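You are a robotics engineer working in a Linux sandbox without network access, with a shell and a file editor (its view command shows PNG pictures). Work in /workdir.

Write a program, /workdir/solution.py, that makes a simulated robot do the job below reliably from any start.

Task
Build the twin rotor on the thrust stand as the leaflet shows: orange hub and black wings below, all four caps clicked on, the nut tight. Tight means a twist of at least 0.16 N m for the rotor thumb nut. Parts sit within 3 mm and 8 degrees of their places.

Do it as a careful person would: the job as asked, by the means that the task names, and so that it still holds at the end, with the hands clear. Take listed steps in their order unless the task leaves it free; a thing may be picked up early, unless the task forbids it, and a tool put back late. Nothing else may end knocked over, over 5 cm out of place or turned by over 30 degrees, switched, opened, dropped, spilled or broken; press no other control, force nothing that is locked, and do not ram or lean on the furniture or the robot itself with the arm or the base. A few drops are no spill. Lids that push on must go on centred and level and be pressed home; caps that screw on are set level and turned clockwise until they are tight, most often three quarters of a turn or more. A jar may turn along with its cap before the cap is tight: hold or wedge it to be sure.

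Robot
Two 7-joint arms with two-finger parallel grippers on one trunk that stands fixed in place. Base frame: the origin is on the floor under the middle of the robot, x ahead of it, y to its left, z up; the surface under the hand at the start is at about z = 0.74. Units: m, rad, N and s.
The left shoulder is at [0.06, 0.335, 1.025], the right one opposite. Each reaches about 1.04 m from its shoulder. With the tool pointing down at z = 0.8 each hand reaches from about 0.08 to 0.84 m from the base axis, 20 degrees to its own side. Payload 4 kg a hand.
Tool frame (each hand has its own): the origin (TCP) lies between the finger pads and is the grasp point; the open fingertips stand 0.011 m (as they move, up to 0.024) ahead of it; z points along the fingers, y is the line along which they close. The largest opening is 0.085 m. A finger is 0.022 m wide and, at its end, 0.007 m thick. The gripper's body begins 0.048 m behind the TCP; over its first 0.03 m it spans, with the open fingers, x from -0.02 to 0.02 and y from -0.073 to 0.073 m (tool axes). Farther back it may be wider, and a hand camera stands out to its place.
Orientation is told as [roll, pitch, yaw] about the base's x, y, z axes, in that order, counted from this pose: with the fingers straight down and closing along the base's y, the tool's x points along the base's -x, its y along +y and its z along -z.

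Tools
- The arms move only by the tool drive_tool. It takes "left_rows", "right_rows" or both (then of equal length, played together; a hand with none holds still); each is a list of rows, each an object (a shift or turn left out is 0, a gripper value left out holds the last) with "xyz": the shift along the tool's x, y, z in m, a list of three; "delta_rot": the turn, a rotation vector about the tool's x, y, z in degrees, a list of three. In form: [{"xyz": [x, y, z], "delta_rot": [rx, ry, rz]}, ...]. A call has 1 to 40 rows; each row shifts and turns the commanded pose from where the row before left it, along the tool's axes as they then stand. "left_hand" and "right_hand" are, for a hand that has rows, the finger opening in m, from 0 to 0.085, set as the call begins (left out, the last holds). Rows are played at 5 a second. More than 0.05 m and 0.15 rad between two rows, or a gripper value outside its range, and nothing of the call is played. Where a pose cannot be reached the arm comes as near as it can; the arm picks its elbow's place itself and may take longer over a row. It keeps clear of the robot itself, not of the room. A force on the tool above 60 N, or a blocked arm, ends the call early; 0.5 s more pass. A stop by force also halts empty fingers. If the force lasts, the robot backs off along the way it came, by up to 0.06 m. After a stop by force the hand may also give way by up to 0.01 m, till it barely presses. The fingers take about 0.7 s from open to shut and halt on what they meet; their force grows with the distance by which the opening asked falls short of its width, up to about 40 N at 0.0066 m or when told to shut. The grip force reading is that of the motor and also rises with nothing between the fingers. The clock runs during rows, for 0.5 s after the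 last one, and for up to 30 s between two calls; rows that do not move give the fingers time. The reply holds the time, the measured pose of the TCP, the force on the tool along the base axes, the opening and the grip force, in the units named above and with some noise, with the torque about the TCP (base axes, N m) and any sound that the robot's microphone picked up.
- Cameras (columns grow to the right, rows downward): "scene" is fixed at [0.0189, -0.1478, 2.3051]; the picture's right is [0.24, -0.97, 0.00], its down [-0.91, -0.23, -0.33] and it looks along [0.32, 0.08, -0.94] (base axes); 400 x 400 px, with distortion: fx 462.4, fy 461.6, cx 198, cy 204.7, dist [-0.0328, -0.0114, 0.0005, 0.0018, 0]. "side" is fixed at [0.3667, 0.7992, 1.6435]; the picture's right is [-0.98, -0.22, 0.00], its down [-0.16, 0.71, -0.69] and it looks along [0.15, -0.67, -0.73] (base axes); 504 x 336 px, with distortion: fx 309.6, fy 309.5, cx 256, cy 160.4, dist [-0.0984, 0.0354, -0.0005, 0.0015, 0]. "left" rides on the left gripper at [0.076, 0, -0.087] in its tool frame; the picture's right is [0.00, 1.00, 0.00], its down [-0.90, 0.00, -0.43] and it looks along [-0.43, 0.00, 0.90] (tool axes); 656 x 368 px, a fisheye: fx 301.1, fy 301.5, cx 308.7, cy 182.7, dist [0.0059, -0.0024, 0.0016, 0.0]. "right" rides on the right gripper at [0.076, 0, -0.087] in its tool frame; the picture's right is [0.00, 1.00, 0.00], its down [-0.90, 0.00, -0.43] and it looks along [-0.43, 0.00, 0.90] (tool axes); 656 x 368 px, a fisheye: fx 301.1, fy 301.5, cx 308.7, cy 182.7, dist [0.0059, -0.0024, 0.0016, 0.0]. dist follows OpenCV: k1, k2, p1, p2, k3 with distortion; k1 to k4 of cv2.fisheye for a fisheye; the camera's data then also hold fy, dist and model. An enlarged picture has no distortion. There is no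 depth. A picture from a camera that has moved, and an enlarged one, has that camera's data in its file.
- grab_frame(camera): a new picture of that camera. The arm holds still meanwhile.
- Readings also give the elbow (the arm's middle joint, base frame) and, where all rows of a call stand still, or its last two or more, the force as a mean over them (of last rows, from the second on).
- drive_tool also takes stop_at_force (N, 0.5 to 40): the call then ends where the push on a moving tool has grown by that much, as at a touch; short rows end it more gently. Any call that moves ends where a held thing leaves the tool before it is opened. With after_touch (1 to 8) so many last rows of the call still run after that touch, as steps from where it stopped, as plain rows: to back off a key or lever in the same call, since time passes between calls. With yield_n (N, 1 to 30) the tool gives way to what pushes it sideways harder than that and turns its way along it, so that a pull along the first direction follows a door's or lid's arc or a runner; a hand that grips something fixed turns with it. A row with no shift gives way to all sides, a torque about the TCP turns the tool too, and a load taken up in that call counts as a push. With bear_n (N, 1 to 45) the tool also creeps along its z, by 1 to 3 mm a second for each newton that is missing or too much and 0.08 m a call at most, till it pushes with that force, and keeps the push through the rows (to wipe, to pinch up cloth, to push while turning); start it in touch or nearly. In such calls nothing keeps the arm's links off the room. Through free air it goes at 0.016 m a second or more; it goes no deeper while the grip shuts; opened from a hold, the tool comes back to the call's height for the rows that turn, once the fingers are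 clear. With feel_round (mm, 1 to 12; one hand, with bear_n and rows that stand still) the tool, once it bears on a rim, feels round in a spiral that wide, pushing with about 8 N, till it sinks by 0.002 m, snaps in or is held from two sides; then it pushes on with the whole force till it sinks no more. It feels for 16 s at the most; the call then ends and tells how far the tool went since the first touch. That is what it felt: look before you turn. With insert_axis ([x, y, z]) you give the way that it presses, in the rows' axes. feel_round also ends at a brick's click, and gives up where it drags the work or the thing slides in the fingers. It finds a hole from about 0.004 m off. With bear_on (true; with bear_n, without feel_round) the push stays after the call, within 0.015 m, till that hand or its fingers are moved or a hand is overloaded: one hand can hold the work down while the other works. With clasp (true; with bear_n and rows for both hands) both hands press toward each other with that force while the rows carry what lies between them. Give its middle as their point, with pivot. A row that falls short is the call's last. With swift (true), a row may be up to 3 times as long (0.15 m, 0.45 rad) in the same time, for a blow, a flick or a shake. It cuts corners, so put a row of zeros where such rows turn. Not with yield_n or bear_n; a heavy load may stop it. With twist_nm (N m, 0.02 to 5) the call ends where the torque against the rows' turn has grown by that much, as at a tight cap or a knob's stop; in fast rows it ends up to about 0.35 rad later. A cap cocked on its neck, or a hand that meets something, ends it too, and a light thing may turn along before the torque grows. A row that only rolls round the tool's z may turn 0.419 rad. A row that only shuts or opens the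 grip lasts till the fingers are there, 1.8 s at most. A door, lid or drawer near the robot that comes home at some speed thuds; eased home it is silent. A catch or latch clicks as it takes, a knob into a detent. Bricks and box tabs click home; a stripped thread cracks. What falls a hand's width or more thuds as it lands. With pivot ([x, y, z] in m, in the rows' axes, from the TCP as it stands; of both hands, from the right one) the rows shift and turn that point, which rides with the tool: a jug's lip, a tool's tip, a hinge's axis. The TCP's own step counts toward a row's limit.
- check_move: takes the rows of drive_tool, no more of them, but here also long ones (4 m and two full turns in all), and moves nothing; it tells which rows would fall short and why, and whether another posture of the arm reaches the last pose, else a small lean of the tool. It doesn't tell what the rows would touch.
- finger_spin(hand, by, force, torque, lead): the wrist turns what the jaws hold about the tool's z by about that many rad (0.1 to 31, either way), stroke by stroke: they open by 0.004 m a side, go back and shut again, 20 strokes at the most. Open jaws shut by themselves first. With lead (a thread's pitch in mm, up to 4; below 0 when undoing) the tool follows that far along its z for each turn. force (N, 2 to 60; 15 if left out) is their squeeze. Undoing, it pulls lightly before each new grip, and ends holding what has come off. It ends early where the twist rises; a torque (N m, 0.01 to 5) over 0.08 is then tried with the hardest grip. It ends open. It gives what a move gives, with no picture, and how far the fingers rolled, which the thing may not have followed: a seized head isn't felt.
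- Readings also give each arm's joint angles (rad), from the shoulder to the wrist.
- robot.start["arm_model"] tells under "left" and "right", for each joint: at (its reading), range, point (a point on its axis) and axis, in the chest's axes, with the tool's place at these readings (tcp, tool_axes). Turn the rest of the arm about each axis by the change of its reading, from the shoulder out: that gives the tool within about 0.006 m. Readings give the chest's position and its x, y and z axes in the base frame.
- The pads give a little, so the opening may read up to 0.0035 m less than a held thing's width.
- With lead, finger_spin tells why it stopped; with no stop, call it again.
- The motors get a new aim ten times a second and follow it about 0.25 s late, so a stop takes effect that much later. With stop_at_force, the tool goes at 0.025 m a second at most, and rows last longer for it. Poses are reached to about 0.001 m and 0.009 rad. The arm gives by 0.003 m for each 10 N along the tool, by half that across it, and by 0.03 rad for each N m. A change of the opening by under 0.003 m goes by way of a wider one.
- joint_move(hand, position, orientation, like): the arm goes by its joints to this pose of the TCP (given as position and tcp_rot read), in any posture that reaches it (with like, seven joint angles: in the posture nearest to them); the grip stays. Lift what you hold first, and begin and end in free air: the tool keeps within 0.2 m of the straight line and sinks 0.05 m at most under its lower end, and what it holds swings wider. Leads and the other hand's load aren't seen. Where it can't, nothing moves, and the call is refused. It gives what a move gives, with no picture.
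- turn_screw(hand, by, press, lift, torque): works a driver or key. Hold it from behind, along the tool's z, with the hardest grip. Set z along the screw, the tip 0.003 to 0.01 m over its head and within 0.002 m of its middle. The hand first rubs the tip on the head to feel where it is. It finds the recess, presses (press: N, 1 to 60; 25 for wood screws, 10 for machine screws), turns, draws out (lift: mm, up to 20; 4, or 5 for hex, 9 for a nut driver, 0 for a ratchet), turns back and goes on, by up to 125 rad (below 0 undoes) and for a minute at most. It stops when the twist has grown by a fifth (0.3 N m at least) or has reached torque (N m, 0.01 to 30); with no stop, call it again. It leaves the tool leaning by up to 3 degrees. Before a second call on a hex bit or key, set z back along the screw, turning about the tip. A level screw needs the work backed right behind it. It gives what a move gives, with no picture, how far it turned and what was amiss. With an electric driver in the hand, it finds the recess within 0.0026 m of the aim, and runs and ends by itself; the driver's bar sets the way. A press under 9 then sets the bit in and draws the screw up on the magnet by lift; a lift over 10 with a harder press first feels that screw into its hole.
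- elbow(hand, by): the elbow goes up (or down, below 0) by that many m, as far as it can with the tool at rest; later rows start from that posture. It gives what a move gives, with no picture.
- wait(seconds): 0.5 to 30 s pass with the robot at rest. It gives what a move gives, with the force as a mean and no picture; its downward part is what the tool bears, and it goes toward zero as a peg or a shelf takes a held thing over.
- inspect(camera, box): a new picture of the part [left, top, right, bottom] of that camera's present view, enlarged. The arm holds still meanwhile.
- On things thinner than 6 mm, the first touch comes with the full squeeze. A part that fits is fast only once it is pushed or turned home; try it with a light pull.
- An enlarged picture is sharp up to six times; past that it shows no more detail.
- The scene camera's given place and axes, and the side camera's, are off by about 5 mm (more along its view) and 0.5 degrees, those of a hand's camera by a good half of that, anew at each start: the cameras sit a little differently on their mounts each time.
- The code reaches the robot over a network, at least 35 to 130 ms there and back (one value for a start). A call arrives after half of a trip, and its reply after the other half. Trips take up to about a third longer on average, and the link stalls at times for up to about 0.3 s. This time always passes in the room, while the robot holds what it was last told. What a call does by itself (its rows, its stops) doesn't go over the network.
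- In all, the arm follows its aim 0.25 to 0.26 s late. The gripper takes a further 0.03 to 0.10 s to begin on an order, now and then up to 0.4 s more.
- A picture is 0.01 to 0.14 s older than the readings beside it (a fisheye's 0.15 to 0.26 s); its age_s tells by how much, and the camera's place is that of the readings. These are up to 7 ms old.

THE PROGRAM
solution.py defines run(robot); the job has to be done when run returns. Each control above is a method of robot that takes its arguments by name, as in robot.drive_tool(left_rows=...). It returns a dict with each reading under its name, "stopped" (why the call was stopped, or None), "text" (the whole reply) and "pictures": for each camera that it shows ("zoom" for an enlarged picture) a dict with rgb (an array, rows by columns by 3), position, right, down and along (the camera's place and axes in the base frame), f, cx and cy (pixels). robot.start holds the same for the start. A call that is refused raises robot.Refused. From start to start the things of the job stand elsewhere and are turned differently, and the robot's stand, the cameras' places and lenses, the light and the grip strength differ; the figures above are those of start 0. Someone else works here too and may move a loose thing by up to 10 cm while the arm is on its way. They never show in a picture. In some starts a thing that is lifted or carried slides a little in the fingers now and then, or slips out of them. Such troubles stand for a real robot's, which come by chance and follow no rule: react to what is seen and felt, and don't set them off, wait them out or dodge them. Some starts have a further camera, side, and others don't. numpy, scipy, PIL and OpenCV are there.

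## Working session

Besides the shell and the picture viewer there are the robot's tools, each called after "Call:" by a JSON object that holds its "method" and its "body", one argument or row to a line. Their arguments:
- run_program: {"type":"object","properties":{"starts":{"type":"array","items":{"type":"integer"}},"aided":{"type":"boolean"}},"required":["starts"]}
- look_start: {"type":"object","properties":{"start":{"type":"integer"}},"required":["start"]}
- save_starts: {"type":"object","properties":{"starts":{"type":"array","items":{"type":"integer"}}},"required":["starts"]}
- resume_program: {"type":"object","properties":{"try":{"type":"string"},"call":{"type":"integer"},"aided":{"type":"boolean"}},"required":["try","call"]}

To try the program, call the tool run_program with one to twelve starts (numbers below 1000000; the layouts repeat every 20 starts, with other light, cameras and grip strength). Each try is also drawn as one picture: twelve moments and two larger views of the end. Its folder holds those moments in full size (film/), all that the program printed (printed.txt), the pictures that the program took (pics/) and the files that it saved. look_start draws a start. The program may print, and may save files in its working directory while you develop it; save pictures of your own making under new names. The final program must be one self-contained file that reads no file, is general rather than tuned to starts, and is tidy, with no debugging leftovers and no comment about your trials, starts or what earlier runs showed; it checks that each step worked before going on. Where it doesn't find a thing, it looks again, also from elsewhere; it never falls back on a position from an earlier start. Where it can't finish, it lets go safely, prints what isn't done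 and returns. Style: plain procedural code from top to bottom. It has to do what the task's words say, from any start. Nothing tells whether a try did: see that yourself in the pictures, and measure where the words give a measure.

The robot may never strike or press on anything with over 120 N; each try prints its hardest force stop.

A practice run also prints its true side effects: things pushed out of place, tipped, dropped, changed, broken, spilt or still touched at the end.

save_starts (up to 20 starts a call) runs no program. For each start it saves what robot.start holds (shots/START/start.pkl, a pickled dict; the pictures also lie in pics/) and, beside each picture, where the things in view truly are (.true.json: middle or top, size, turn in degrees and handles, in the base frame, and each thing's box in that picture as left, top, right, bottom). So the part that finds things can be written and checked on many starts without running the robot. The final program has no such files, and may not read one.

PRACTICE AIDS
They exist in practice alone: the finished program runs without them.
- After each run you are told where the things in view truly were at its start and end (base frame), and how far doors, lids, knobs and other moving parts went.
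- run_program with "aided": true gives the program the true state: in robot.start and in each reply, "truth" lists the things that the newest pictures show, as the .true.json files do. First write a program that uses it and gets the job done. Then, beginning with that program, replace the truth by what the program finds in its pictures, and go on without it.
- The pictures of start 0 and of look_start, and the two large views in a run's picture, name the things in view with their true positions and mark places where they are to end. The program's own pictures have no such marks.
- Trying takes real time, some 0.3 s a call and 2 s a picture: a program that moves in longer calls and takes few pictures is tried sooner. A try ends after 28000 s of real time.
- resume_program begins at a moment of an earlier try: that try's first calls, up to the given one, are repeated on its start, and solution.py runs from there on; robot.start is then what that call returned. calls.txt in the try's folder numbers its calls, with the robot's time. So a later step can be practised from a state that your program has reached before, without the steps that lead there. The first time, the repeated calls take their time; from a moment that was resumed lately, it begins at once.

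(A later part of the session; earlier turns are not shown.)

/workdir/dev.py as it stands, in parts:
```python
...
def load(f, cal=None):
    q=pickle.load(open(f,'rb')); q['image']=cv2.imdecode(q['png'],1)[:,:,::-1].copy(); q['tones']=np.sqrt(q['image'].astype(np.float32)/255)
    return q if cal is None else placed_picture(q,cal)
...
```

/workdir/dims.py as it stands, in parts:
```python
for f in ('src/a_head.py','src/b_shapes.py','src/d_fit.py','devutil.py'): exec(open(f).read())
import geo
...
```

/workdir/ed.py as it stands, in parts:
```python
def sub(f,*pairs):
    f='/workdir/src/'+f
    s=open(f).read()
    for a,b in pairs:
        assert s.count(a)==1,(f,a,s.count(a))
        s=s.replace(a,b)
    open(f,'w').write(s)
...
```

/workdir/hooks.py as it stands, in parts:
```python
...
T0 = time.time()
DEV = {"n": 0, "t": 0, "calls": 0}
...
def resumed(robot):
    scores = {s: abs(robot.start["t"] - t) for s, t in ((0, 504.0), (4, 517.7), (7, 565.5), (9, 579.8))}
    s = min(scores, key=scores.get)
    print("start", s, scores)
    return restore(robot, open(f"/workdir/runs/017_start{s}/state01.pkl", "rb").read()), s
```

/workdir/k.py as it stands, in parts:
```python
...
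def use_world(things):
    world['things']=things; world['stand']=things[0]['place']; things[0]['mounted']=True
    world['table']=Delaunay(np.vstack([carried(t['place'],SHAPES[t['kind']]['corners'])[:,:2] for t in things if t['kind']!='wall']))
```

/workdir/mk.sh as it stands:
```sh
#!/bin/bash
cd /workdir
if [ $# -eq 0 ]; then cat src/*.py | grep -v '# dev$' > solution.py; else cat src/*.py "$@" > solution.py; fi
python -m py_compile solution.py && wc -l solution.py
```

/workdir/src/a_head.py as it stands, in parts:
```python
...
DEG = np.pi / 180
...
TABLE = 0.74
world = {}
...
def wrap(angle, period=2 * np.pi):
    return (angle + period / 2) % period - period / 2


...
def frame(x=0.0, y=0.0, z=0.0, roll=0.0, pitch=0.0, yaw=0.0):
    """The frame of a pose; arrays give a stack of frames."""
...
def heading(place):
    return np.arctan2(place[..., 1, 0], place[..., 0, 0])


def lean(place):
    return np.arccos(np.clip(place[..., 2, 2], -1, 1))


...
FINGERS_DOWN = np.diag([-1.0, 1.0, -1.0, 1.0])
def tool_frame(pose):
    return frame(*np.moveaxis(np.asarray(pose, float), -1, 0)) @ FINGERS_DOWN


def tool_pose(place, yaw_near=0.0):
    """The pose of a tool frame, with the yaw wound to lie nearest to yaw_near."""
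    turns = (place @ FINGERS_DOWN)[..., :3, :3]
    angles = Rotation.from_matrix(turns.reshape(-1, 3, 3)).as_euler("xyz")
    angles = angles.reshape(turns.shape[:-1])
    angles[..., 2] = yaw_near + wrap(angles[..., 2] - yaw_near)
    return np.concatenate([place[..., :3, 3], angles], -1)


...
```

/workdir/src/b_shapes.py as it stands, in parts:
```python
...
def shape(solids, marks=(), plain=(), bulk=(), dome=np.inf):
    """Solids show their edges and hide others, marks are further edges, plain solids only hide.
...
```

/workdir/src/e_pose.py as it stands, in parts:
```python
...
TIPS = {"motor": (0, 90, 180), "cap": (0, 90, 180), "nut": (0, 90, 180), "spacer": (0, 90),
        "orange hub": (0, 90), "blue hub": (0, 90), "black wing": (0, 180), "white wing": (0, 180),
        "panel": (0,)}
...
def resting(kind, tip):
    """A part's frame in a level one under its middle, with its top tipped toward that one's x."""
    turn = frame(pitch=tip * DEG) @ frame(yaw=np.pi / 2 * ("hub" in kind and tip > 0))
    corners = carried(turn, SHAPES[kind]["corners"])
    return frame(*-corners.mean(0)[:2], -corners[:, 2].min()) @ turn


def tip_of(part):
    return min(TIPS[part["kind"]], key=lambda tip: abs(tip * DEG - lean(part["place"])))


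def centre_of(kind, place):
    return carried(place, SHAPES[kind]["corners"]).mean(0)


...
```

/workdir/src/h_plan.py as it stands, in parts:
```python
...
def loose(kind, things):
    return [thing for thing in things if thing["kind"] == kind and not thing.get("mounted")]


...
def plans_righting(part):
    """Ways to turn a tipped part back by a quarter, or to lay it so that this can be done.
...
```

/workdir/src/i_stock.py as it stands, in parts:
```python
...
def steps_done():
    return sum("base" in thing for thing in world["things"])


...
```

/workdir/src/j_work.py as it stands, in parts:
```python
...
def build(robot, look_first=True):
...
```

```bash
cd /workdir; cat src/j_work.py; cat hooks.py
```

```text
# ---------------------------------------------------------------- picking up

def ending_in(path, tool):
    """A path shifted and turned from its viewpoint on, so that it ends in a tool frame."""
    return np.vstack([path[:2], path[2:] + tool_pose(tool, path[-1, 5]) - path[-1]])


def grips_it(hand, part):
    return -3.5 * MM < arms[hand]["width"] - width_of(part) < 1.5 * MM


def check_grip(hand):
    if not grips_it(hand, arms[hand]["load"]["part"]):
        raise Setback(f"the fingers are {arms[hand]['width'] / MM:.1f} mm apart")


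def look_closely(robot, plan):
    """Goes to the viewpoint of a part and measures where it lies; a wing is seen twice."""
    hand, part, path = plan["hand"], plan["part"], plan["fetch"]
    kind, pictures = part["kind"], []
    if "wing" in kind:
        set_out(robot, hand, path, 2, opening=0.085)
        pictures.append(portrait(robot, hand, kind, part["place"]))
    set_out(robot, hand, path, 3, opening=plan["opening"], first=2 * len(pictures))
    pictures.append(portrait(robot, hand, kind, part["place"]))
    model, screens, fits = SHAPES[kind], screens_near(part), []
    guesses, sigma = [part["place"]], [1, 1, 0.3, 0, 0, 2]
    if not tip_of(part):
        shifts = part["place"] @ grid((8, 2), (8, 2), 0, 0, 0, 0)
        guesses += list(best_places(model, shifts, pictures, 2 * MM, screens))
        sigma = looseness(kind)
    for guess in guesses:
        place, _ = fit(model, guess, pictures, sigma, screens, spans=(4, 2.5, 1.5, 1, 0.6, 0.6),
                       pivot=frame(*guess[:3, 3], yaw=heading(guess)))
        fits.append(fit(model, place, pictures[-1:], np.zeros(6), screens, spans=(0.6,)))
    place, share = max(fits, key=lambda result: result[1])
    detail("   seen", fmt(place), np.round([s for _, s in fits], 2), "moved", fmt(inverse(part["place"]) @ place))  # dev
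    if share < 0.6 or gap(place, part["place"]) > 0.008:
        world["things"] = without(part, world["things"])
        raise Setback("it isn't where it was")
    part["place"] = unrolled(place) if "wing" in kind else place


def pick_up(robot, plan):
    """Picks a part up; the arm's load then tells its frame in the tool's."""
    hand, part = plan["hand"], plan["part"]
    arm = arms[hand]
    look_closely(robot, plan)
    path = ending_in(plan["fetch"], part["place"] @ plan["grasp"])
    keep_way(hand, path)
    world["things"] = without(part, world["things"])
    travel(robot, hand, np.vstack([between(path[2:4], 0.005), between(path[3:], 0.003)]),
           rest=1, stop_at_force=7)
    drive(robot, hand, [], rest=3, opening=0.0)
    detail("   shut", "%.1f" % (arm["width"] * 1000), arm["force"], DEV["reply"][hand + "_grip_force"], fmt(inverse(tool_frame(path[-1])) @ arm["tool"]))  # dev
    if not grips_it(hand, part):
        drive(robot, hand, [], rest=3, opening=plan["opening"])
        raise Setback("the fingers didn't get it")
    held = inverse(arm["tool"]) @ part["place"] @ plan["picked"]
    if "wing" in part["kind"]:
        held = unrolled(held, np.array([0.0, 1.0, 0.0]))
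    held[1, 3] = 0.0
    arm["load"] = {"part": part, "held": held}
    withdraw(robot, hand)
    check_grip(hand)


# ---------------------------------------------------------------- measuring before a part goes on

def outline_shift(model, first, second, picture, screens):
    """How far the edges of a shape in a picture are apart for two frames of it."""
    points, normals = visible_edges(model, second, picture, screens)
    shifts = pixels(picture, carried(second, points)) - pixels(picture, carried(first, points))
    return np.sqrt(np.mean((shifts * normals).sum(1) ** 2)) * pixel_size(picture, second)


def measure_held(picture, load):
    """Measures a part in the fingers; tells whether it has slid there."""
    kind, tool = load["part"]["kind"], picture["tool"]
    model, expected = SHAPES[kind], tool @ load["held"]
    screens = screens_of(thing for thing in world["things"] if thing.get("mounted"))
    twist = 3 if PERIOD[kind] else 0
    if PERIOD[kind] and "wing" not in kind:
        expected = best_places(model, expected @ grid(0, 0, 0, 0, 0, (15, 1.5)), [picture], MM)[0]
    pads = frame(*(tool @ [0, 0, 0.012, 1])[:3], yaw=heading(tool @ frame(yaw=np.pi / 2)) - np.pi / 2)
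    place, share = fit(model, expected, [picture], [0.25, 0.3, 0.25, 0.2, 0.2, twist], screens,
                       pivot=pads, spans=(1.5, 1, 0.6, 0.5))
    slides = pads @ grid((9, 1.5), 0, (9, 1.5), 0, (15, 3), 0) @ inverse(pads) @ expected
    slid, slid_share = max((fit(model, guess, [picture], [2, 0.3, 4, 0.5, 6, twist], screens,
                                prior=expected, pivot=pads, spans=(1.5, 1, 0.6, 0.5, 0.5, 0.5))
                            for guess in [place, *best_places(model, slides, [picture], 1.5 * MM,
                                                              screens, 3)]),
                           key=lambda result: result[1] - 10 * np.linalg.norm(result[0][:, 3] - place[:, 3]))
    detail("   held", fmt(inverse(tool @ load["held"]) @ place), "%.2f" % share, "slid", fmt(inverse(tool @ load["held"]) @ slid), "%.2f" % slid_share, "shift %.2f" % (1000 * outline_shift(model, place, slid, picture, screens)))  # dev
    if max(share, slid_share) < 0.4:
        raise Setback("it doesn't show in the fingers as it should")
    has_slid = (slid_share > share + 0.15
                and outline_shift(model, place, slid, picture, screens) > 0.55 * MM)
    load["held"] = inverse(picture["reading"]) @ (slid if has_slid else place)
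    return has_slid


def measure_hub(picture, hub, screens=()):
    """Measures how far a hub has turned on the shaft."""
    model, screens = SHAPES[hub["kind"]], screens_near(hub) + list(screens)
    place = hub["place"].copy()
    place[:2, 3] = world["stand"][:2, 3]
    place = best_places(model, place @ grid(0, 0, 0, 0, 0, (18, 1.5)), [picture], MM, screens)[0]
    place, share = fit(model, place, [picture], [0.3, 0.3, 0.05, 0, 0, 2], screens,
                       spans=(1.5, 1, 0.6, 0.5))
    detail("   hub", fmt(inverse(world["stand"]) @ place), "%.2f" % share, "%.0f" % evidence(model, place, [picture], screens))  # dev
    if share > 0.55 and evidence(model, place, [picture], screens) > 5:
        turn_hub(hub, place)


# ---------------------------------------------------------------- putting on and putting down

# Sideways shifts (mm) with which a part is tried again where it doesn't go on.
NUDGES = [(0, 0), (0, 0), (0.9, 0), (-0.9, 0), (0, 0.9), (0, -0.9), (2, 0), (-2, 0)]
# How far above its seat the nut comes to rest on the thread, and the thread's pitch (mm).
THREAD, PITCH = 8 * MM, 1.25


def load_frame(hand):
    return arms[hand]["tool"] @ arms[hand]["load"]["held"]


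def height_over(hand, seat):
    return load_frame(hand)[2, 3] - seat[2, 3]


def pose_over(hand, seat, height):
    """The tool's pose that has its load at a height over a seat."""
    return shifted(tool_pose(seat @ inverse(arms[hand]["load"]["held"]), arms[hand]["aim"][5]),
                   dz=height)


def lower(robot, hand, seat, stages, force):
    """Lowers the load through stages of (height over its seat, step) until it bears with a force."""
    poses = [arms[hand]["aim"]]
    for height, step in stages:
        goal = pose_over(hand, seat, height)
        if goal[2] < poses[-1][2]:
            poses += list(between([poses[-1], goal], step)[1:])
    reply = drive(robot, hand, poses[1:], rest=1, stop_at_force=force)
    detail("   lower to %.1f:" % (stages[-1][0] * 1000), fmt(inverse(seat) @ load_frame(hand)), arms[hand]["force"], "STOP" if reply["stopped"] else "", sounds(reply))  # dev
    return reply


def slide_on(robot, hand, seat, rim):
    """Slides the load down its shaft or pin, slowly past each edge; returns the last reply.

    Returns None if the load sticks on the way, or if it meets no seat.
    """
    narrow = rim - 0.022 if rim > 0.03 else rim - 0.004
    stages = [(rim + 0.002, 0.002), (narrow, 0.0012), (0.004, 0.005 if rim > 0.03 else 0.002),
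              (-0.003, 0.0015)]
    for count, (x, y) in enumerate(NUDGES):
        nudged = seat @ frame(x * MM, y * MM)
        if count:
            travel(robot, hand, [pose_over(hand, nudged, height_over(hand, seat) + 0.004)], rest=1)
        reply = lower(robot, hand, nudged, stages, 10)
        check_grip(hand)
        if height_over(hand, seat) < -0.0025 and arms[hand]["force"][2] < 1.5 and not reply["stopped"]:
            break
        if height_over(hand, seat) < min(0.005, rim / 2):
            return reply
    return None


def bring_path(hand, goal, seat):
    """The path on which the load, as it is held, comes to a seat, and what that takes."""
    load = arms[hand]["load"]
    part, held = load["part"], load["held"][None]
    paths = place_paths(hand, seat @ inverse(held), goal)
    cost = path_costs(hand, paths, part["kind"], held, width_of(part) + 0.008, world["things"],
                      slack=0.0015)
    return paths[0], cost[0]


def line_up(robot, plan):
    """Measures the load, and the hub that it goes on, and brings it plumb above its seat."""
    hand, goal = plan["hand"], plan["goal"]
    kind, load, base = goal["kind"], arms[hand]["load"], named(goal["base"], world["things"])
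    check_grip(hand)
    if "hub" in goal["base"]:
        picture = snap(robot, hand, (load_frame(hand) + base["place"])[:3, 3] / 2, 0.07)
        has_slid = measure_held(picture, load)
        measure_hub(picture, base, [(SHAPES[kind]["solids"], load_frame(hand))])
    else:
        has_slid = measure_held(portrait(robot, hand, kind, load_frame(hand)), load)
    seat = base["place"] @ goal["local"] @ plan["placed"]
    if has_slid and np.isinf(bring_path(hand, goal, seat)[1]):
        raise Setback("it has slid too far in the fingers")
    plan["bring"] = ending_in(plan["bring"], frame(z=0.002) @ seat @ inverse(load["held"]))
    keep_way(hand, plan["bring"])
    travel(robot, hand, plan["bring"][2:4], rest=1, step=0.012)


def take_up_again(robot, hand, seat):
    """Follows a part that has left the fingers over its seat, and grips it there."""
    opening = width_of(arms[hand]["load"]["part"]) + 0.008
    drive(robot, hand, [], rest=3, opening=opening)
    reply = lower(robot, hand, seat, [(0.001, 0.004)], 7)
    drive(robot, hand, [], rest=3, opening=opening if reply["stopped"] else 0.0)
    check_grip(hand)
    return reply


def thread_on(robot, plan):
    """Brings the load down its shaft or pin as far as it slides; returns the last reply."""
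    hand, goal = plan["hand"], plan["goal"]
    base, short = named(goal["base"], world["things"]), THREAD * (goal["kind"] == "nut")
    landing = goal["local"] @ plan["placed"] @ frame(z=short)
    try:
        set_out(robot, hand, plan["bring"], 3)
        for _ in range(2):
            line_up(robot, plan)
            if reply := slide_on(robot, hand, base["place"] @ landing, goal["rim"] - short):
                return reply
            travel(robot, hand, plan["bring"][3:1:-1], rest=3, step=0.012)
    except Setback:
        if grips_it(hand, plan["part"]) or gap(load_frame(hand), base["place"] @ landing) > 0.004:
            raise
        return take_up_again(robot, hand, base["place"] @ landing)
    raise Setback("it doesn't go on")


def click_on(robot, hand, seat, reply):
    """Presses a cap until it snaps onto its pin."""
    for force in (20, 35):
        if "snap" not in reply["text"]:
            reply = lower(robot, hand, seat, [(-0.0006 * force, 0.001)], force)
    if "snap" not in reply["text"] and height_over(hand, seat) > 0.0005:
        raise Setback("it doesn't click on")


def spin(robot, hand, by):
    """Turns the nut; returns how far the fingers rolled and whether it then bore the full twist."""
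    arm = arms[hand]
    wrist = arm["joints"][6]
    reply = note(robot.finger_spin(hand=hand, by=by, force=15, torque=0.3, lead=np.sign(by) * PITCH))
    restart_aim(hand, arm["aim"][5] + SIDE[hand] * (wrist - arm["joints"][6]))
    detail("   spin", fmt(load_frame(hand)), arm["force"], arm["width"], reply["stopped"], [k for k in reply if not re.match("left|right|chest", k)], "\n      " + extra(reply))  # dev
    return abs(reply["fingers rolled"]), "rose to the torque asked for" in reply["text"]


def screw_on(robot, hand):
    """Spins the nut down until it is tight and turns no more; backs it off if it binds early."""
    start, turned = arms[hand]["aim"], 0.0
    for _ in range(10):
        rolled, bears = spin(robot, hand, 31)
        turned += rolled
        if bears and rolled < 0.2:
            if turned / (2 * np.pi) * PITCH * MM > THREAD / 2:
                travel(robot, hand, [start], rest=1)
                return True
            turned -= spin(robot, hand, -turned - 2)[0]
    return False


def askew(hub):
    """By what angle a hub is turned from its place."""
    return wrap(heading(hub["place"]) - heading(named(hub["kind"], finished_rotor())["place"]), np.pi)


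def straighten(robot, hub):
    """Swings a rotor back to its place, with the fingers astride a wing; tells whether it could."""
    opening, turn = 0.036, -askew(hub) - np.sign(askew(hub)) * 2 * DEG
    options = [(np.inf, None, None)]
    for wing in riders(hub)[:2]:
        for hand in HANDS:
            for camera in ("low", "high"):
                tools = (about_shaft(np.linspace(0, turn, 5)) @ wing["place"]
                         @ grip_frame(opening, 0, 0, 0.14, -0.004, camera))
                arc = tool_pose(tools, wound(hand, tools[2])[5])
                above = shifted(arc[0], dz=0.03)
                path = np.vstack([ready(hand, above), aloft(hand, above), above, arc])
                swept = tool_frame(along_paths(path[None], 4))
                cost = strain(hand, path[None]) + hand_crowding(swept, opening, apart_from(hub))
                options.append((cost[0], hand, path))
    cost, hand, path = min(options, key=lambda option: option[0])
    log("   straighten", hub["kind"], "%.1f" % (turn / DEG), hand, "%.1f" % cost)  # dev
    if np.isinf(cost):
        return False
    travel(robot, hand, path[:3], rest=2, opening=opening)
    drive(robot, hand, path[3:], rest=3, step=0.004, stop_at_force=5)
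    drive(robot, hand, [shifted(arms[hand]["aim"], dz=0.03)])
    turn_hub(hub, hub["place"] @ frame(yaw=-askew(hub)))
    return True


def square_hub(robot, hand, hub, local):
    """Turns a hub back to its place by the part that has just gone on its pin."""
    turn = -askew(hub)
    if 1.5 * DEG < abs(turn) < 15 * DEG:
        turn_hub(hub, hub["place"] @ frame(yaw=turn))
        seat = hub["place"] @ local
        drive(robot, hand, [pose_over(hand, seat, height_over(hand, seat))], rest=2, step=0.002)
        detail("   squared by %.1f" % (turn / DEG))  # dev


def let_go(robot, hand, place, **marks):
    """Takes the push off the load, opens the fingers and notes where the part now is."""
    arm = arms[hand]
    part = arm["load"]["part"]
    if arm["force"][2] > 3:
        drive(robot, hand, [shifted(arm["aim"], dz=arm["tool"][2, 3] - arm["aim"][2])], rest=1)
    if arm["width"] < width_of(part) + 0.004:
        drive(robot, hand, [], rest=3, opening=width_of(part) + 0.008)
    part.update(place=place, **marks)
    world["things"].append(part)
    arm["load"] = None


def shows_in_place(robot, hand, part):
    """Whether a picture shows a part on its seat; it also tells how its hub is turned."""
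    kind = part["kind"]
    picture = snap(robot, hand, part["place"][:3, 3] + [0, 0, 0.01], 0.07)
    if "hub" in kind or "hub" in part["base"]:
        measure_hub(picture, part if "hub" in kind else named(part["base"], world["things"]))
    sigma = [0.5, 0.5, 3, 0, 3 * ("wing" in kind), 3 * (PERIOD[kind] > 0)]
    place, share = fit(SHAPES[kind], part["place"], [picture], sigma, screens_near(part))
    detail("   after", fmt(inverse(part["place"]) @ place), "%.2f" % share)  # dev
    return share > 0.4 and abs(place[2, 3] - part["place"][2, 3]) < 0.003


def check_seated(robot, hand, part, viewpoint):
    """Looks at a part that has been put on, and from high above if that leaves a doubt."""
    rise = shifted(arms[hand]["aim"], dz=viewpoint[2] - arms[hand]["aim"][2])
    travel(robot, hand, [rise, viewpoint], rest=3, step=0.012)
    if shows_in_place(robot, hand, part):
        return
    withdraw(robot, hand)
    point = carried(part["place"], np.array([[0, 0, 0.01]]))[0]
    for pose in view_poses(hand, point, 0.3, 0.0, SIDE[hand] * np.array([100, 190, 250]) * DEG):
        drive(robot, hand, [pose], rest=3, opening=0.085)
        if shows_in_place(robot, hand, part):
            return
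    world["things"] = without(part, world["things"])
    raise Setback("it doesn't show in its place")


def put_on(robot, plan):
    """Puts the load on its shaft or pin, makes it fast and checks that it sits there."""
    hand, goal = plan["hand"], plan["goal"]
    kind, base, local = goal["kind"], named(goal["base"], world["things"]), goal["local"] @ plan["placed"]
    reply = thread_on(robot, plan)
    if kind == "cap":
        click_on(robot, hand, base["place"] @ local, reply)
    if kind == "nut" and not screw_on(robot, hand):
        print("Not done: the nut doesn't come tight")
    if "hub" in goal["base"]:
        square_hub(robot, hand, base, local)
    let_go(robot, hand, base["place"] @ local, mounted=True, base=goal["base"])
    path = plan["bring"]
    check_seated(robot, hand, plan["part"],
                 path[2] if "hub" in goal["base"] else shifted(path[4], dz=0.035))


def put_down(robot, hand, seat, path):
    """Sets the load down on the table."""
    set_out(robot, hand, path, 3)
    lower(robot, hand, seat, [(0.008, 0.004), (-0.008, 0.0015)], 4)
    check_grip(hand)
    let_go(robot, hand, load_frame(hand))


def unload(robot, hand):
    """Sets down what a hand still holds after a setback, the way it lay before."""
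    arm = arms[hand]
    if not arm["load"] or not grips_it(hand, arm["load"]["part"]):
        arm["load"] = None
        return
    kind, tip = arm["load"]["part"]["kind"], tip_of(arm["load"]["part"])
    for spot in free_seats(arm["load"]["part"], tip):
        goal = table_goal(kind, spot, tip)
        for seat in spot @ likenesses(kind)[::1 if PERIOD[kind] else 3] @ goal["landing"]:
            path, cost = bring_path(hand, goal, seat)
            if cost < 3 and in_reach(robot, hand, path):
                put_down(robot, hand, seat, path)
                return


# ---------------------------------------------------------------- the job

def choose_plan(robot, failures):
    """The easiest way to go on that the arms can follow; ways that have failed count as harder."""
    options = next_plans(steps_done())
    options.sort(key=lambda plan: plan["cost"] + 0.6 * failures.count((plan["hand"], plan["grip"])))
    for plan in options[:12]:
        if all(in_reach(robot, plan["hand"], plan[path]) for path in ("fetch", "bring")):
            return plan
        detail("   not in reach", describe(plan), DEV["check"])  # dev
    raise Setback("no way to it is found")


def clear_hands(robot):
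    """Draws both hands back, empties and parks them."""
    for hand in HANDS:
        withdraw(robot, hand)
        unload(robot, hand)
        park(robot, hand)


def look_round(robot):
    """Takes stock with the hands clear, and straightens rotors that stand askew."""
    for _ in range(4):
        clear_hands(robot)
        take_stock(robot)
        if not any(abs(askew(hub)) > 4 * DEG and straighten(robot, hub) for hub in hubs_on()):
            return
    clear_hands(robot)


def carry_out(robot, plan):
    hand, goal, part = plan["hand"], plan["goal"], plan["part"]
    was_tipped = tip_of(part)
    pick_up(robot, plan)
    if goal["base"] == "table":
        put_down(robot, hand, goal["seat"] @ plan["placed"], plan["bring"])
    else:
        put_on(robot, plan)
    park(robot, hand)
    if was_tipped and not examine(robot, part):
        raise Setback("it doesn't lie where it was put")


def do_step(robot, look_first):
    """Puts on the next part, looking round again after each setback; tells whether it is on."""
    index, failures, plan = steps_done(), [], None
    look_first = look_first or STEPS[index][0] == "panel"
    for _ in range(24):
        try:
            plan = None
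            if look_first:
                look_round(robot)
            look_first = False
            plan = choose_plan(robot, failures)
            log(plan["goal"]["kind"], describe(plan))  # dev
            carry_out(robot, plan)
        except (Setback, robot.Refused) as setback:
            print(f"{STEPS[index][0]}: {setback}")
            log("   SETBACK", setback)  # dev
            failures.append(plan and (plan["hand"], plan["grip"]))
            look_first = True
        if steps_done() > index or failures.count(None) > 2:
            break
    return steps_done() > index, look_first


def build(robot, look_first=True):
    worked = True
    while worked and steps_done() < len(STEPS):
        checkpoint(steps_done())  # dev
        worked, look_first = do_step(robot, look_first)
    for _ in range(3):
        try:
            clear_hands(robot)
            break
        except (Setback, robot.Refused) as setback:
            print(f"clearing the hands: {setback}")
    if steps_done() < len(STEPS):
        print("Not done:", ", ".join(kind for kind, _, _ in STEPS[steps_done():]))


def run(robot):
    wake(robot)
    build(robot)


# ================================================================ DEV HOOKS
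import pickle, time, re, copy
np.set_printoptions(precision=2, suppress=True, linewidth=170)
T0 = time.time()
DEV = {"n": 0, "t": 0, "calls": 0}
def fmt(T):
    return '[%.1f %.1f %.1f | %.1f %.1f %.1f]' % (*(T[:3,3]*1000), *Rotation.from_matrix(T[:3,:3]).as_euler('xyz',degrees=True))
_snap, _run = snap, run
class Proxy:
    def __init__(self, robot): self._r = robot; self.start = robot.start; self.Refused = robot.Refused
    def __getattr__(self, name):
        def call(**kw):
            DEV["calls"] += 1
            rows = kw.get("left_rows", kw.get("right_rows"))
            if rows: DEV["last"] = [round(1000 * np.linalg.norm(r["xyz"]), 1) for r in ([rows[0]] * 3 + rows)[-4:]]
            try: r = getattr(self._r, name)(**kw)
            except self._r.Refused as e:
                detail("REFUSED", name, e); raise
            if name == "check_move": DEV["check"] = r["text"][:200]
            if "t" in r: DEV["t"] = r["t"]; DEV["reply"] = r
            with open("replies.txt", "a") as f:
                f.write("%d %s %s\n%s\n" % (DEV["calls"], name, {k: (len(v) if k.endswith("rows") else v) for k, v in kw.items()}, r.get("text")))
            return r
        return call
def extra(reply):
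    return " / ".join(l for l in reply["text"].splitlines() if not re.match("t:|left_|right_|chest|(left|right) joints allow", l))
def sounds(reply):
    return " ".join(l for l in reply["text"].splitlines() if re.search("sound|click|thud|crack|microphone|heard", l))
def snap(robot, hand, point, radius):
    p = _snap(robot, hand, point, radius)
    DEV["n"] += 1
    q = {k: v for k, v in p.items() if k not in ("tones", "image")}
    q["png"] = cv2.imencode(".png", p["image"][:, :, ::-1])[1]; q["t"] = DEV["t"]
    q["calibration"] = arms[hand]["calibration"].copy(); q["things"] = world.get("things"); q["grey"] = arms[hand].get("grey")
    pickle.dump(q, open("s%03d.pkl" % DEV["n"], "wb"))
    p["n"] = DEV["n"]
    return p
def detail(*a):
    with open("detail.txt", "a") as f: print("[%.0f/%.0f c%d #%d]" % (DEV["t"], time.time() - T0, DEV["calls"], DEV["n"]), *a, file=f)
def innovation(hand, miss, spread):
    with open("aim.txt", "a") as f: print(DEV["calls"], hand, *(miss / np.repeat([MM, DEG], 3)).round(2), "|", *(np.sqrt(np.diag(spread)) / np.repeat([MM, DEG], 3)).round(2), "|", *DEV["last"], file=f)
def log(*a):
    detail(*a)
def describe(pl):
    G = (resting(pl['part']['kind'], tip_of(pl['part'])) @ pl['hold']); t = lean(G @ FINGERS_DOWN) / DEG * (1 if G[2, 0] <= 1e-6 else -1)
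    return '%s tilt %+.0f grip %d cost %.1f from %s to %s' % (pl['hand'], t, pl['grip'], pl['cost'], fmt(pl["part"]["place"]), pl['goal']['base'] if pl['goal']['base'] != 'table' else 'TABLE ' + fmt(pl['goal']['seat']) + ' tip %d -> %d' % (tip_of(pl['part']), pl['goal']['tip']))
def checkpoint(index):
    A = {h: dict(a, lens=dict(a["lens"], rgb=np.zeros(a["lens"]["rgb"].shape[:2] + (0,)))) for h, a in arms.items()}
    pickle.dump((world, A, DEV["calls"], DEV["n"]), open("state%02d.pkl" % index, "wb"))
    detail("checkpoint", index)
def restore(robot, blob):
    W, A, DEV["calls"], DEV["n"] = pickle.loads(blob)
    world.update(W)
    for h in HANDS: arms[h].update(A[h])
    note(robot.start)
    return Proxy(robot)
def run(robot):
    _run(Proxy(robot))
    print("steps %d" % steps_done(), "sim %.0f s, real %.0f s, %d pictures" % (DEV["t"], time.time() - T0, DEV["n"]))
def truth_now(robot):
    T = {}
    for cam in ("scene", "side"):
        try:
            r = robot.grab_frame(camera=cam)
            T.update({(t["name"], tuple(np.round(t["centre"], 2))): t for t in (r["truth"]["things"] if isinstance(r["truth"], dict) else r["truth"])})
        except Exception as e: detail("truth", e)
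    return list(T.values())
def resumed(robot):
    scores = {s: abs(robot.start["t"] - t) for s, t in ((0, 504.0), (4, 517.7), (7, 565.5), (9, 579.8))}
    s = min(scores, key=scores.get)
    print("start", s, scores)
    return restore(robot, open(f"/workdir/runs/017_start{s}/state01.pkl", "rb").read()), s
```

```bash
cd /workdir; cat off.py; cat k.py; cat dev.py | head -80; cat ed.py; cat cl.py; cat drop.py
```

```text
exec(open('k.py').read())
W=pickle.load(open('worlds.pkl','rb'))
ims=[]
for s in map(int,sys.argv[1:]):
    use_world(W[s])
    out=[]; t0=time.time()
    for i in range(len(STEPS)):
      for _ in range(6):
        pl=next_plans(i); kind=STEPS[i][0]
        if not pl:
            out.append(kind+':NONE'); g=step_goal(i,world['things']); part=loose(kind,world['things'])[0]
            part.update(place=g['seat'],mounted=True); break
        p=pl[0]; g=p['goal']; k=g['kind']; k=k[:1]+k.split()[-1][:2]
        old=p['part']['place'][:2,3]-world['stand'][:2,3]
        p['part']['place']=g['seat']
        if g['base']=='table':
            out.append('[ASIDE %s %s %s>%s]'%(k,desc(p),(old*100).round().astype(int),((g['seat'][:2,3]-world['stand'][:2,3])*100).round().astype(int)))
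        else:
            out.append(k+':'+desc(p)); p['part']['mounted']=True; break
    print(s,world['stand'][:2,3],'%.0fs'%(time.time()-t0),' '.join(out),flush=True)
exec(open('dev.py').read())
class R: start=pickle.load(open('shots/0/start.pkl','rb'))
wake(R)
def desc(pl):
    G=pl['hold']; t=lean(G@FINGERS_DOWN)/DEG*(1 if G[2,0]<=1e-6 else -1)
    return '%s%+.0f(%.1f)'%(pl['hand'][0],t,pl['cost'])
def use_world(things):
    world['things']=things; world['stand']=things[0]['place']; things[0]['mounted']=True
    world['table']=Delaunay(np.vstack([carried(t['place'],SHAPES[t['kind']]['corners'])[:,:2] for t in things if t['kind']!='wall']))
import glob, pickle, sys, time, json
for _f in sorted(glob.glob('/workdir/src/*.py'))+['/workdir/devutil.py']: exec(compile(open(_f).read(),_f,'exec'))
np.set_printoptions(precision=3,suppress=True,linewidth=170)
from tr import truth
def load(f, cal=None):
    q=pickle.load(open(f,'rb')); q['image']=cv2.imdecode(q['png'],1)[:,:,::-1].copy(); q['tones']=np.sqrt(q['image'].astype(np.float32)/255)
    return q if cal is None else placed_picture(q,cal)
def pics(run, *ns):
    fs=[f'/workdir/runs/{run}/s{n:03d}.pkl' for n in ns] if ns else sorted(glob.glob(f'/workdir/runs/{run}/s[0-9]*.pkl'))
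    return [load(f) for f in fs]
NAMES={'ring motor':'motor','orange rotor hub':'orange hub','blue rotor hub':'blue hub','black rotor wing':'black wing','white rotor wing':'white wing','spacer sleeve':'spacer','solar panel':'panel','pin cap':'cap','rotor thumb nut':'nut'}
def true_frame(t):
    k=NAMES[t['name']]; T=frame(*t['centre'],0,0,t['yaw']*DEG)
    if 'wing' in k: return T@frame(pitch=(t['tilt']*DEG if t['tilt'] in(3,) else 0))@frame(-.0705,0,-.005)
    return T@frame(z=-t['size'][2]/2)
def true_parts(s): return [(NAMES[t['name']],true_frame(t)) for t in truth(s%20) if t['name'] in NAMES]
STARTS=[0,1,4,6,7,8,9,11,13,14,17,19]
def sub(f,*pairs):
    f='/workdir/src/'+f
    s=open(f).read()
    for a,b in pairs:
        assert s.count(a)==1,(f,a,s.count(a))
        s=s.replace(a,b)
    open(f,'w').write(s)
def span(f,a,b,new):
    f='/workdir/src/'+f
    s=open(f).read(); i=s.index(a); j=s.index(b,i) if b else len(s)
    open(f,'w').write(s[:i]+new+s[j:])
from dev import *
RUNS=['022_start7','023_start9','024_start4','025_start0']
def index(): return [(r,t,ns) for r in RUNS for t,ns in pickle.load(open(f'/workdir/runs/{r}/index.pkl','rb'))]
if __name__=='__main__':
    ims=[]
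    for r,t,ns in index():
        if re.search(sys.argv[1],t['name']) if (re:=__import__('re')) else 0:
            for p in pics(r,*ns)[:int(sys.argv[2])]:
                im=cv2.resize(p['image'],(int(sys.argv[3]),)*2,interpolation=cv2.INTER_AREA); cv2.putText(im,'%s %d'%(t['name'][:5],t['tilt']),(4,16),0,.5,(0,255,0),1); ims.append(im)
    show(ims,int(sys.argv[4]))

def run(robot):
    robot = Proxy(robot)
    wake(robot)
    take_stock(robot)
    rng = np.random.default_rng(int(world["things"][-1]["place"][0, 3] * 1e5))
    parts = [t for t in world["things"] if t["kind"] in WIDTH]
    drops = []
    for part in parts:
        try:
            kind = part["kind"]
            seat = frame(0.42, 0.3 * np.sign(part["place"][1, 3]), TABLE + 0.15)
            options = [p for p in plans([part], table_goal(kind, seat), world["things"]) if p["cost"] < 7][:8]
            if not options: continue
            plan = options[rng.integers(len(options))]
            hand = plan["hand"]
            set_out(robot, hand, plan["fetch"], 3, opening=plan["opening"] + 0.004)
            travel(robot, hand, np.vstack([between(plan["fetch"][2:4], 0.008), between(plan["fetch"][3:], 0.004)]), rest=1, stop_at_force=7)
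            drive(robot, hand, [], rest=3, opening=0.0)
            check_grip(hand, kind)
            level = rng.random() < 0.6
            height = rng.uniform(0.1, 0.27) if level else 0.3
            top = plan["fetch"][1].copy(); top[2] = plan["fetch"][4][2] + height
            if not level: top[3:5] = 0
            travel(robot, hand, [plan["fetch"][3], plan["fetch"][2], top])
            tilt = lean(arms[hand]["tool"] @ inverse(plan["hold"])) / DEG
            where = arms[hand]["tool"][:3, 3].copy()
            drive(robot, hand, [shifted(top, dz=0.01)], rest=3, opening=0.085)
            drops.append((kind, round(height, 2), round(tilt), where.round(3).tolist()))
            detail("drop", drops[-1])
            arms[hand]["way"] = []
            world["things"] = without(part, world["things"])
            drive(robot, hand, [aloft(hand, arms[hand]["aim"]), plan["fetch"][0]])
            park(robot, hand)
        except (Setback, robot.Refused) as e:
            detail("SETBACK", part["kind"], e)
            drive(robot, hand, [], rest=3, opening=0.085)
            park(robot, hand)
    T = {}
    for cam in ("scene", "side"):
        try:
            r = robot.grab_frame(camera=cam)
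            T.update({(t["name"], tuple(np.round(t["centre"], 2))): t for t in (r["truth"]["things"] if isinstance(r["truth"], dict) else r["truth"])})
        except Exception as e: detail("truth", e)
    pickle.dump((drops, list(T.values())), open("drops.pkl", "wb"))
    checkpoint(0)
    for v in VIEWPOINTS: survey(robot, v)
    checkpoint(1)
```

```bash
cd /workdir; cat devutil.py; sed -i "s/p\['part'\]\['place'\]=g\['seat'\]$/p['part']['place']=g['seat']@p['placed']/" off.py; grep -n placed off.py
(timeout 550 python off.py 0 1 4 6 7 8 > o1.txt 2>&1 &) ; timeout 550 python off.py 9 11 13 14 17 19 > o2.txt 2>&1; sleep 5; cat o1.txt o2.txt
```

```text
def overlay(model, place, picture, screens=(), colour=(0,255,0), im=None):
    im = picture['image'].copy() if im is None else im
    pts, _ = visible_edges(model, place, picture, screens)
    for u, v in pixels(picture, carried(place, pts)):
        cv2.circle(im, (int(round(u*16)), int(round(v*16))), 14, colour, -1, cv2.LINE_AA, 4)
    return im
def show(ims, cols=None, size=None, name='/workdir/mont.png'):
    if size: ims=[cv2.resize(i,None,fx=size/max(i.shape[:2]),fy=size/max(i.shape[:2]),interpolation=cv2.INTER_AREA) for i in ims]
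    cols=cols or len(ims); H=max(i.shape[0] for i in ims); W=max(i.shape[1] for i in ims)
    ims=[np.pad(i,((0,H-i.shape[0]),(0,W-i.shape[1]),(0,0))) for i in ims]
    while len(ims)%cols: ims.append(ims[0]*0)
    cv2.imwrite(name,np.vstack([np.hstack(ims[i:i+cols]) for i in range(0,len(ims),cols)])[:,:,::-1])
def fmt(T):
    return '[%.1f %.1f %.1f | %.1f %.1f %.1f]' % (*(T[:3,3]*1000), *Rotation.from_matrix(T[:3,:3]).as_euler('xyz',degrees=True))
def topview(things, title=''):
    S=things[0]['place']; im=np.full((420,620,3),150,np.uint8)
    COL={'motor':(120,60,0),'cap':(255,0,0),'nut':(255,220,0),'panel':(100,30,30),'orange hub':(255,120,0),'blue hub':(0,0,255),'black wing':(0,0,0),'white wing':(255,255,255),'spacer':(0,200,200),'rest':(200,160,90),'stand':(70,70,70),'leaflet':(230,230,200)}
    for t in sorted(things,key=lambda t:t['kind'] not in FURNITURE):
        if t['kind']=='wall': continue
        for so in SHAPES[t['kind']]['bulk']:
            p=carried(t['place'],skin([so],.004))-S[:3,3]
            uv=np.c_[310-p[:,1]*520,230-p[:,0]*650*.8]
            cv2.fillConvexPoly(im,cv2.convexHull((uv*16).astype(np.int32)),COL[t['kind']],cv2.LINE_AA,4)
    cv2.putText(im,title,(5,20),0,.6,(0,0,0),2)
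    return im
15:        p['part']['place']=g['seat']@p['placed']
0 [0.555 0.019] 144s mmo:l+38(2.4) ohu:r-38(2.8) [ASIDE wwi r+0(3.8) [ 21 -22]>[-12 -23]] [ASIDE ppa r-25(2.8) [20 -2]>[ 22 -23]] [ASIDE nnu l-15(1.6) [9 1]>[10 25]] bwi:r+15(3.8) bwi:l+15(4.3) cca:r-25(2.5) cca:l+25(2.8) ssp:l-38(2.7) mmo:l-38(2.4) bhu:r-15(2.6) wwi:r-15(3.8) wwi:r+0(5.3) cca:l-15(2.8) cca:l+0(3.0) ppa:r-15(3.1) nnu:l+0(2.2)
1 [0.456 0.021] 96s mmo:r+38(3.0) ohu:r-38(3.0) [ASIDE cca r-15(1.7) [  1 -14]>[-13  21]] bwi:l+15(4.1) bwi:l+15(4.0) cca:r+25(2.4) cca:l+25(3.0) ssp:l-50(4.7) mmo:l+38(2.9) bhu:r+0(2.5) wwi:r+15(4.8) wwi:l+0(5.0) cca:r+15(3.9) cca:l+25(3.7) ppa:r-15(2.7) nnu:l+0(1.7)
4 [ 0.601 -0.03 ] 73s mmo:r+38(2.4) ohu:l-38(4.5) [ASIDE ppa l+0(2.4) [-3 13]>[-15  34]] bwi:l+15(4.3) bwi:r-25(4.0) cca:l+25(3.1) cca:r+25(3.0) ssp:r+38(3.1) mmo:l+38(2.2) bhu:r-15(2.5) wwi:r+15(4.1) wwi:r+0(5.2) cca:r-15(2.9) cca:l-15(3.6) ppa:l-15(3.2) nnu:r+0(2.5)
6 [ 0.557 -0.026] 127s mmo:l+38(2.6) ohu:r-38(2.8) [ASIDE wwi r+0(2.1) [  6 -11]>[-17  24]] [ASIDE nnu l+0(1.6) [-17   0]>[-21 -10]] bwi:l+15(5.3) bwi:l+15(5.2) cca:r+25(2.6) cca:l+25(2.7) ssp:l-38(2.7) mmo:l+38(2.8) bhu:r-15(2.9) wwi:l-15(3.9) wwi:r-25(4.8) cca:r-15(2.4) cca:r+0(2.7) ppa:r-25(3.3) nnu:l+0(2.1)
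9 [0.556 0.073] 109s mmo:r+38(2.7) ohu:l-38(3.5) [ASIDE ssp l+0(4.5) [7 1]>[-15 -22]] [ASIDE ppa l-15(2.8) [20  1]>[-11  26]] bwi:l+15(3.7) bwi:l+15(4.6) cca:l+25(2.6) cca:r+25(2.7) ssp:l+38(3.3) mmo:l+38(2.9) bhu:r+50(5.6) wwi:r-15(3.0) wwi:l+0(4.7) cca:l-15(2.6) cca:l-15(3.9) ppa:l+0(2.9) nnu:r+0(2.6)
11 [0.654 0.118] 85s mmo:r+38(2.7) ohu:r-38(2.5) [ASIDE bwi l+0(3.9) [ 8 26]>[-16  13]] bwi:l+15(4.3) bwi:l+15(4.2) cca:r+25(2.8) cca:l-25(2.7) ssp:r-38(3.0) mmo:r-50(3.2) bhu:l-15(2.6) wwi:r-15(4.1) wwi:l-25(4.9) cca:l-15(2.4) cca:l-15(3.6) ppa:l-15(2.6) nnu:l+0(2.6)
13 [0.452 0.02 ] 97s mmo:r+38(2.5) ohu:r+38(2.6) [ASIDE nnu r+0(1.4) [  2 -10]>[-18  15]] bwi:l+15(4.4) bwi:l+15(4.1) cca:r+25(2.4) cca:l+25(2.4) ssp:r+38(3.3) mmo:l-38(2.7) bhu:r+0(2.5) wwi:r+15(4.3) wwi:r-15(6.2) cca:l-15(3.3) cca:l+25(3.5) ppa:l-25(3.5) nnu:r+0(1.9)
14 [ 0.504 -0.034] 140s mmo:r+38(2.7) ohu:l+38(3.3) [ASIDE bwi l-15(1.8) [-6 12]>[ 5 36]] [ASIDE ppa l-15(2.2) [11 -2]>[-17 -12]] [ASIDE nnu r-15(1.7) [-14  -3]>[-19  30]] bwi:l+15(3.6) bwi:l+15(5.2) cca:l-25(2.5) cca:r+25(3.0) ssp:l+38(3.2) mmo:r-38(2.9) bhu:r-15(2.1) wwi:l-15(3.4) wwi:l-25(5.1) cca:l-15(3.1) cca:l+15(4.1) ppa:l-15(2.6) nnu:r+0(2.5)
17 [0.61  0.073] 90s mmo:l+38(2.4) ohu:l+38(2.3) [ASIDE bwi l+0(3.6) [17 13]>[-16 -20]] bwi:l-25(4.1) bwi:l+15(5.6) cca:l+25(2.7) cca:r+25(2.9) ssp:l-38(3.4) mmo:r+38(2.4) bhu:l-15(2.1) wwi:r-15(4.0) wwi:r-25(5.5) cca:l-15(2.9) cca:l+0(3.2) ppa:r-25(2.7) nnu:l+0(2.1)
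```

```bash
cd /workdir; cat > rt.py <<'EOF'
exec(open('k.py').read())
import copy
W=pickle.load(open('worlds.pkl','rb'))
s=int(sys.argv[1]); rng=np.random.default_rng(s)
def d2(p):
    G=(resting(p['part']['kind'], tip_of(p['part'])) @ p['hold']); t = lean(G @ FINGERS_DOWN) / DEG * (1 if G[2, 0] <= 1e-6 else -1)
    return '%s%+.0f(%.1f) %d->%d'%(p['hand'][0],t,p['cost'],tip_of(p['part']),p['goal']['tip'])
for kind,tips in TIPS.items():
    if kind in('blue hub','white wing'): continue
    for tip in tips[1:]:
        use_world(copy.deepcopy(W[s]))
        part=loose(kind,world['things'])[0]
        c=centre_of(kind,part['place'])
        yaw=rng.uniform(0,6.28) if 'wing' not in kind else heading(part['place'])+np.pi
        part['place']=frame(c[0],c[1],TABLE,yaw=yaw)@resting(kind,tip)
        out=[]
        for _ in range(5):
            t0=time.time()
            pl=plans_righting(part)
            if not pl: out.append('NONE %.0fs'%(time.time()-t0)); break
            p=pl[0]; out.append(d2(p)+' %.0fs'%(time.time()-t0))
            part['place']=p['goal']['seat']@p['placed']
            if not tip_of(part): break
        print(s,kind,tip,(c[:2]*100).round(),'yaw %.0f'%(yaw/DEG),' | '.join(out),flush=True)
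EOF
(timeout 560 python rt.py 0 > o1.txt 2>&1 &) ; timeout 560 python rt.py 9 > o2.txt 2>&1; sleep 15; cat o1.txt o2.txt
```

```text
/workdir/src/h_plan.py:95: UserWarning: Gimbal lock detected. Setting third angle to zero since it is not possible to uniquely determine all angles.
  poses = wound(hand, tools)
0 motor 90 [38. -4.] yaw 229 l+38(3.0) 90->0 3s
0 motor 180 [38. -4.] yaw 97 l+38(2.1) 180->90 2s | r+30(4.4) 90->0 2s
0 cap 90 [ 33. -17.] yaw 15 r+30(3.8) 90->0 2s
0 cap 180 [ 33. -17.] yaw 6 l+38(3.2) 180->90 2s | r+30(4.8) 90->0 1s
0 nut 90 [65.  3.] yaw 293 r+38(3.1) 90->0 2s
0 nut 180 [65.  3.] yaw 328 r-45(2.7) 180->90 2s | r+38(3.9) 90->0 1s
0 spacer 90 [48. -7.] yaw 218 l+30(2.6) 90->0 1s
0 orange hub 90 [62. 23.] yaw 262 r+30(3.4) 90->0 2s
0 black wing 180 [39.  6.] yaw 181 r+0(2.4) 180->180 12s | r-55(3.9) 180->45 3s
/workdir/src/h_plan.py:95: UserWarning: Gimbal lock detected. Setting third angle to zero since it is not possible to uniquely determine all angles.
  poses = wound(hand, tools)
9 motor 90 [ 45. -24.] yaw 313 r-45(3.7) 90->0 3s
9 motor 180 [ 45. -24.] yaw 103 r-45(2.7) 180->90 2s | r+38(3.3) 90->0 2s
9 cap 90 [34. 34.] yaw 217 l+0(3.8) 90->90 10s | l-45(4.2) 90->0 2s
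9 cap 180 [34. 34.] yaw 280 l+38(3.3) 180->90 1s | r+45(5.6) 90->0 1s
9 nut 90 [ 71. -11.] yaw 258 r-45(2.9) 90->0 1s
9 nut 180 [ 71. -11.] yaw 329 r+38(2.4) 180->90 2s | l+38(3.7) 90->0 1s
9 spacer 90 [62.  9.] yaw 310 NONE 16s
9 orange hub 90 [43. 44.] yaw 330 l+30(6.3) 90->0 1s
9 black wing 180 [56. 33.] yaw 291 NONE 5s
```

```bash
cd /workdir; python - <<'EOF'
from ed import *
sub('a_head.py',('''    turns = (place @ FINGERS_DOWN)[..., :3, :3]
    angles = Rotation.from_matrix(turns.reshape(-1, 3, 3)).as_euler("xyz")
    angles = angles.reshape(turns.shape[:-1])
    angles[..., 2] = yaw_near + wrap(angles[..., 2] - yaw_near)
    return np.concatenate([place[..., :3, 3], angles], -1)
''','''    turned = place @ FINGERS_DOWN
    angles = (np.arctan2(turned[..., 2, 1], turned[..., 2, 2]),
              -np.arcsin(np.clip(turned[..., 2, 0], -1, 1)),
              yaw_near + wrap(heading(turned) - yaw_near))
    return np.concatenate([place[..., :3, 3], np.stack(angles, -1)], -1)
'''))
EOF
python - <<'EOF'
exec(open('/workdir/dev.py').read())
p=np.array([[.1,.2,.3,.4,-.5,2.],[0,0,0,-.3,.9,-3]])
print(tool_pose(tool_frame(p)), tool_pose(tool_frame(p[0]),7.0), tool_pose(tool_frame(p),np.array([7.,3.])))
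EOF
cat close.py; cat > stress.py <<'EOF'

def run(robot):
    robot, s = resumed(robot)
    world["doubts"] = []
    try:
        build(robot)
    finally:
        print("steps %d" % steps_done(), "sim %.0f s, real %.0f s, %d pictures" % (DEV["t"], time.time() - T0, DEV["n"]))
EOF
./mk.sh hooks.py stress.py; python - <<'EOF'
import pickle
exec(open('/workdir/dev.py').read())
for s in (0,4,7,9):
    W,A,c,n=pickle.load(open(f'/workdir/runs/017_start{s}/state01.pkl','rb'))
    print(s,W.keys(),[t['kind'] for t in W['things']],A['left'].keys(),c,n)
EOF
```

```text
[[ 0.1  0.2  0.3  0.4 -0.5  2. ]
 [ 0.   0.   0.  -0.3  0.9 -3. ]] [ 0.1    0.2    0.3    0.4   -0.5    8.283] [[ 0.1    0.2    0.3    0.4   -0.5    8.283]
 [ 0.     0.     0.    -0.3    0.9    3.283]]

def run(robot):
    import glob
    robot, s = resumed(robot)
    T = truth_now(robot)
    pickle.dump(([], T), open("drops.pkl", "wb"))
    DEV["n"] = 0
    for v in VIEWPOINTS: survey(robot, v)
    DEV["n"] = 100
    seen, index = [], []
    for t in sorted(T, key=lambda t: t["centre"][1]):
        if ("wing" in t["name"] and "rest" not in t["name"] or t["tilt"] > 6 and "stand" not in t["name"] and "leaf" not in t["name"] or "nut" in t["name"]) and t["centre"][2] > 0.7 and not any(np.allclose(t["centre"], c, atol=0.01) for c in seen):
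            seen.append(t["centre"])
            c = np.array(t["centre"]); hand = "left" if c[1] > 0 else "right"
            other = "right" if hand == "left" else "left"
            if apart(PARK[other], arms[other]["tool"]) > 0.02: park(robot, other)
            poses = np.vstack([view_poses(hand, c, d, tilt * DEG, np.arange(0, 360, 30) * DEG) for d, tilt in ((0.24, 0), (0.24, 20))])
            cost = strain(hand, np.stack([ready(hand, poses), aloft(hand, poses), poses], 1)) + hand_crowding(tool_frame(along_paths(np.stack([aloft(hand, poses), poses], 1), 4)), 0.085, world["things"])
            poses = poses[cost < 2.5]
            if len(poses) < 3: detail("few", t); continue
            eyes = (tool_frame(poses) @ MOUNT)[:, :3, 3]
            chosen = [eyes[:, 2].argmin()]
            while len(chosen) < 3: chosen.append(np.linalg.norm(eyes[:, None] - eyes[chosen], axis=2).min(1).argmax())
            ns = []
            for pose in sorted(poses[chosen], key=lambda p: p[5]):
                drive(robot, hand, [aloft(hand, arms[hand]["aim"]), ready(hand, pose), aloft(hand, pose), pose], rest=3)
                ns.append(snap(robot, hand, c, 0.1 if "wing" in t["name"] else 0.06 if "hub" in t["name"] else 0.04)["n"])
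            drive(robot, hand, [aloft(hand, arms[hand]["aim"]), ready(hand, pose)])
            index.append((t, ns))
    pickle.dump(index, open("index.pkl", "wb"))
2227 solution.py
0 dict_keys(['chest', 'things', 'doubts', 'stand', 'table']) ['stand', 'wall', 'leaflet', 'rest', 'rest', 'cap', 'cap'] dict_keys(['tool', 'width', 'force', 'joints', 'model', 'lens', 'calibration', 'way', 'load', 'aim', 'spread', 'home', 'grey', 'stand']) 196 40
4 dict_keys(['chest', 'things', 'doubts', 'stand', 'table']) ['stand', 'wall', 'leaflet', 'rest', 'rest', 'black wing', 'nut'] dict_keys(['tool', 'width', 'force', 'joints', 'model', 'lens', 'calibration', 'way', 'load', 'aim', 'spread', 'home', 'grey', 'stand']) 203 40
7 dict_keys(['chest', 'things', 'doubts', 'stand', 'table']) ['stand', 'wall', 'leaflet', 'rest', 'rest', 'black wing'] dict_keys(['tool', 'width', 'force', 'joints', 'model', 'lens', 'calibration', 'way', 'load', 'aim', 'spread', 'home', 'grey', 'stand']) 218 50
9 dict_keys(['chest', 'things', 'doubts', 'stand', 'table']) ['stand', 'wall', 'leaflet', 'rest', 'rest', 'panel'] dict_keys(['tool', 'width', 'force', 'joints', 'model', 'lens', 'calibration', 'way', 'load', 'aim', 'spread', 'home', 'grey', 'stand']) 225 50
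```

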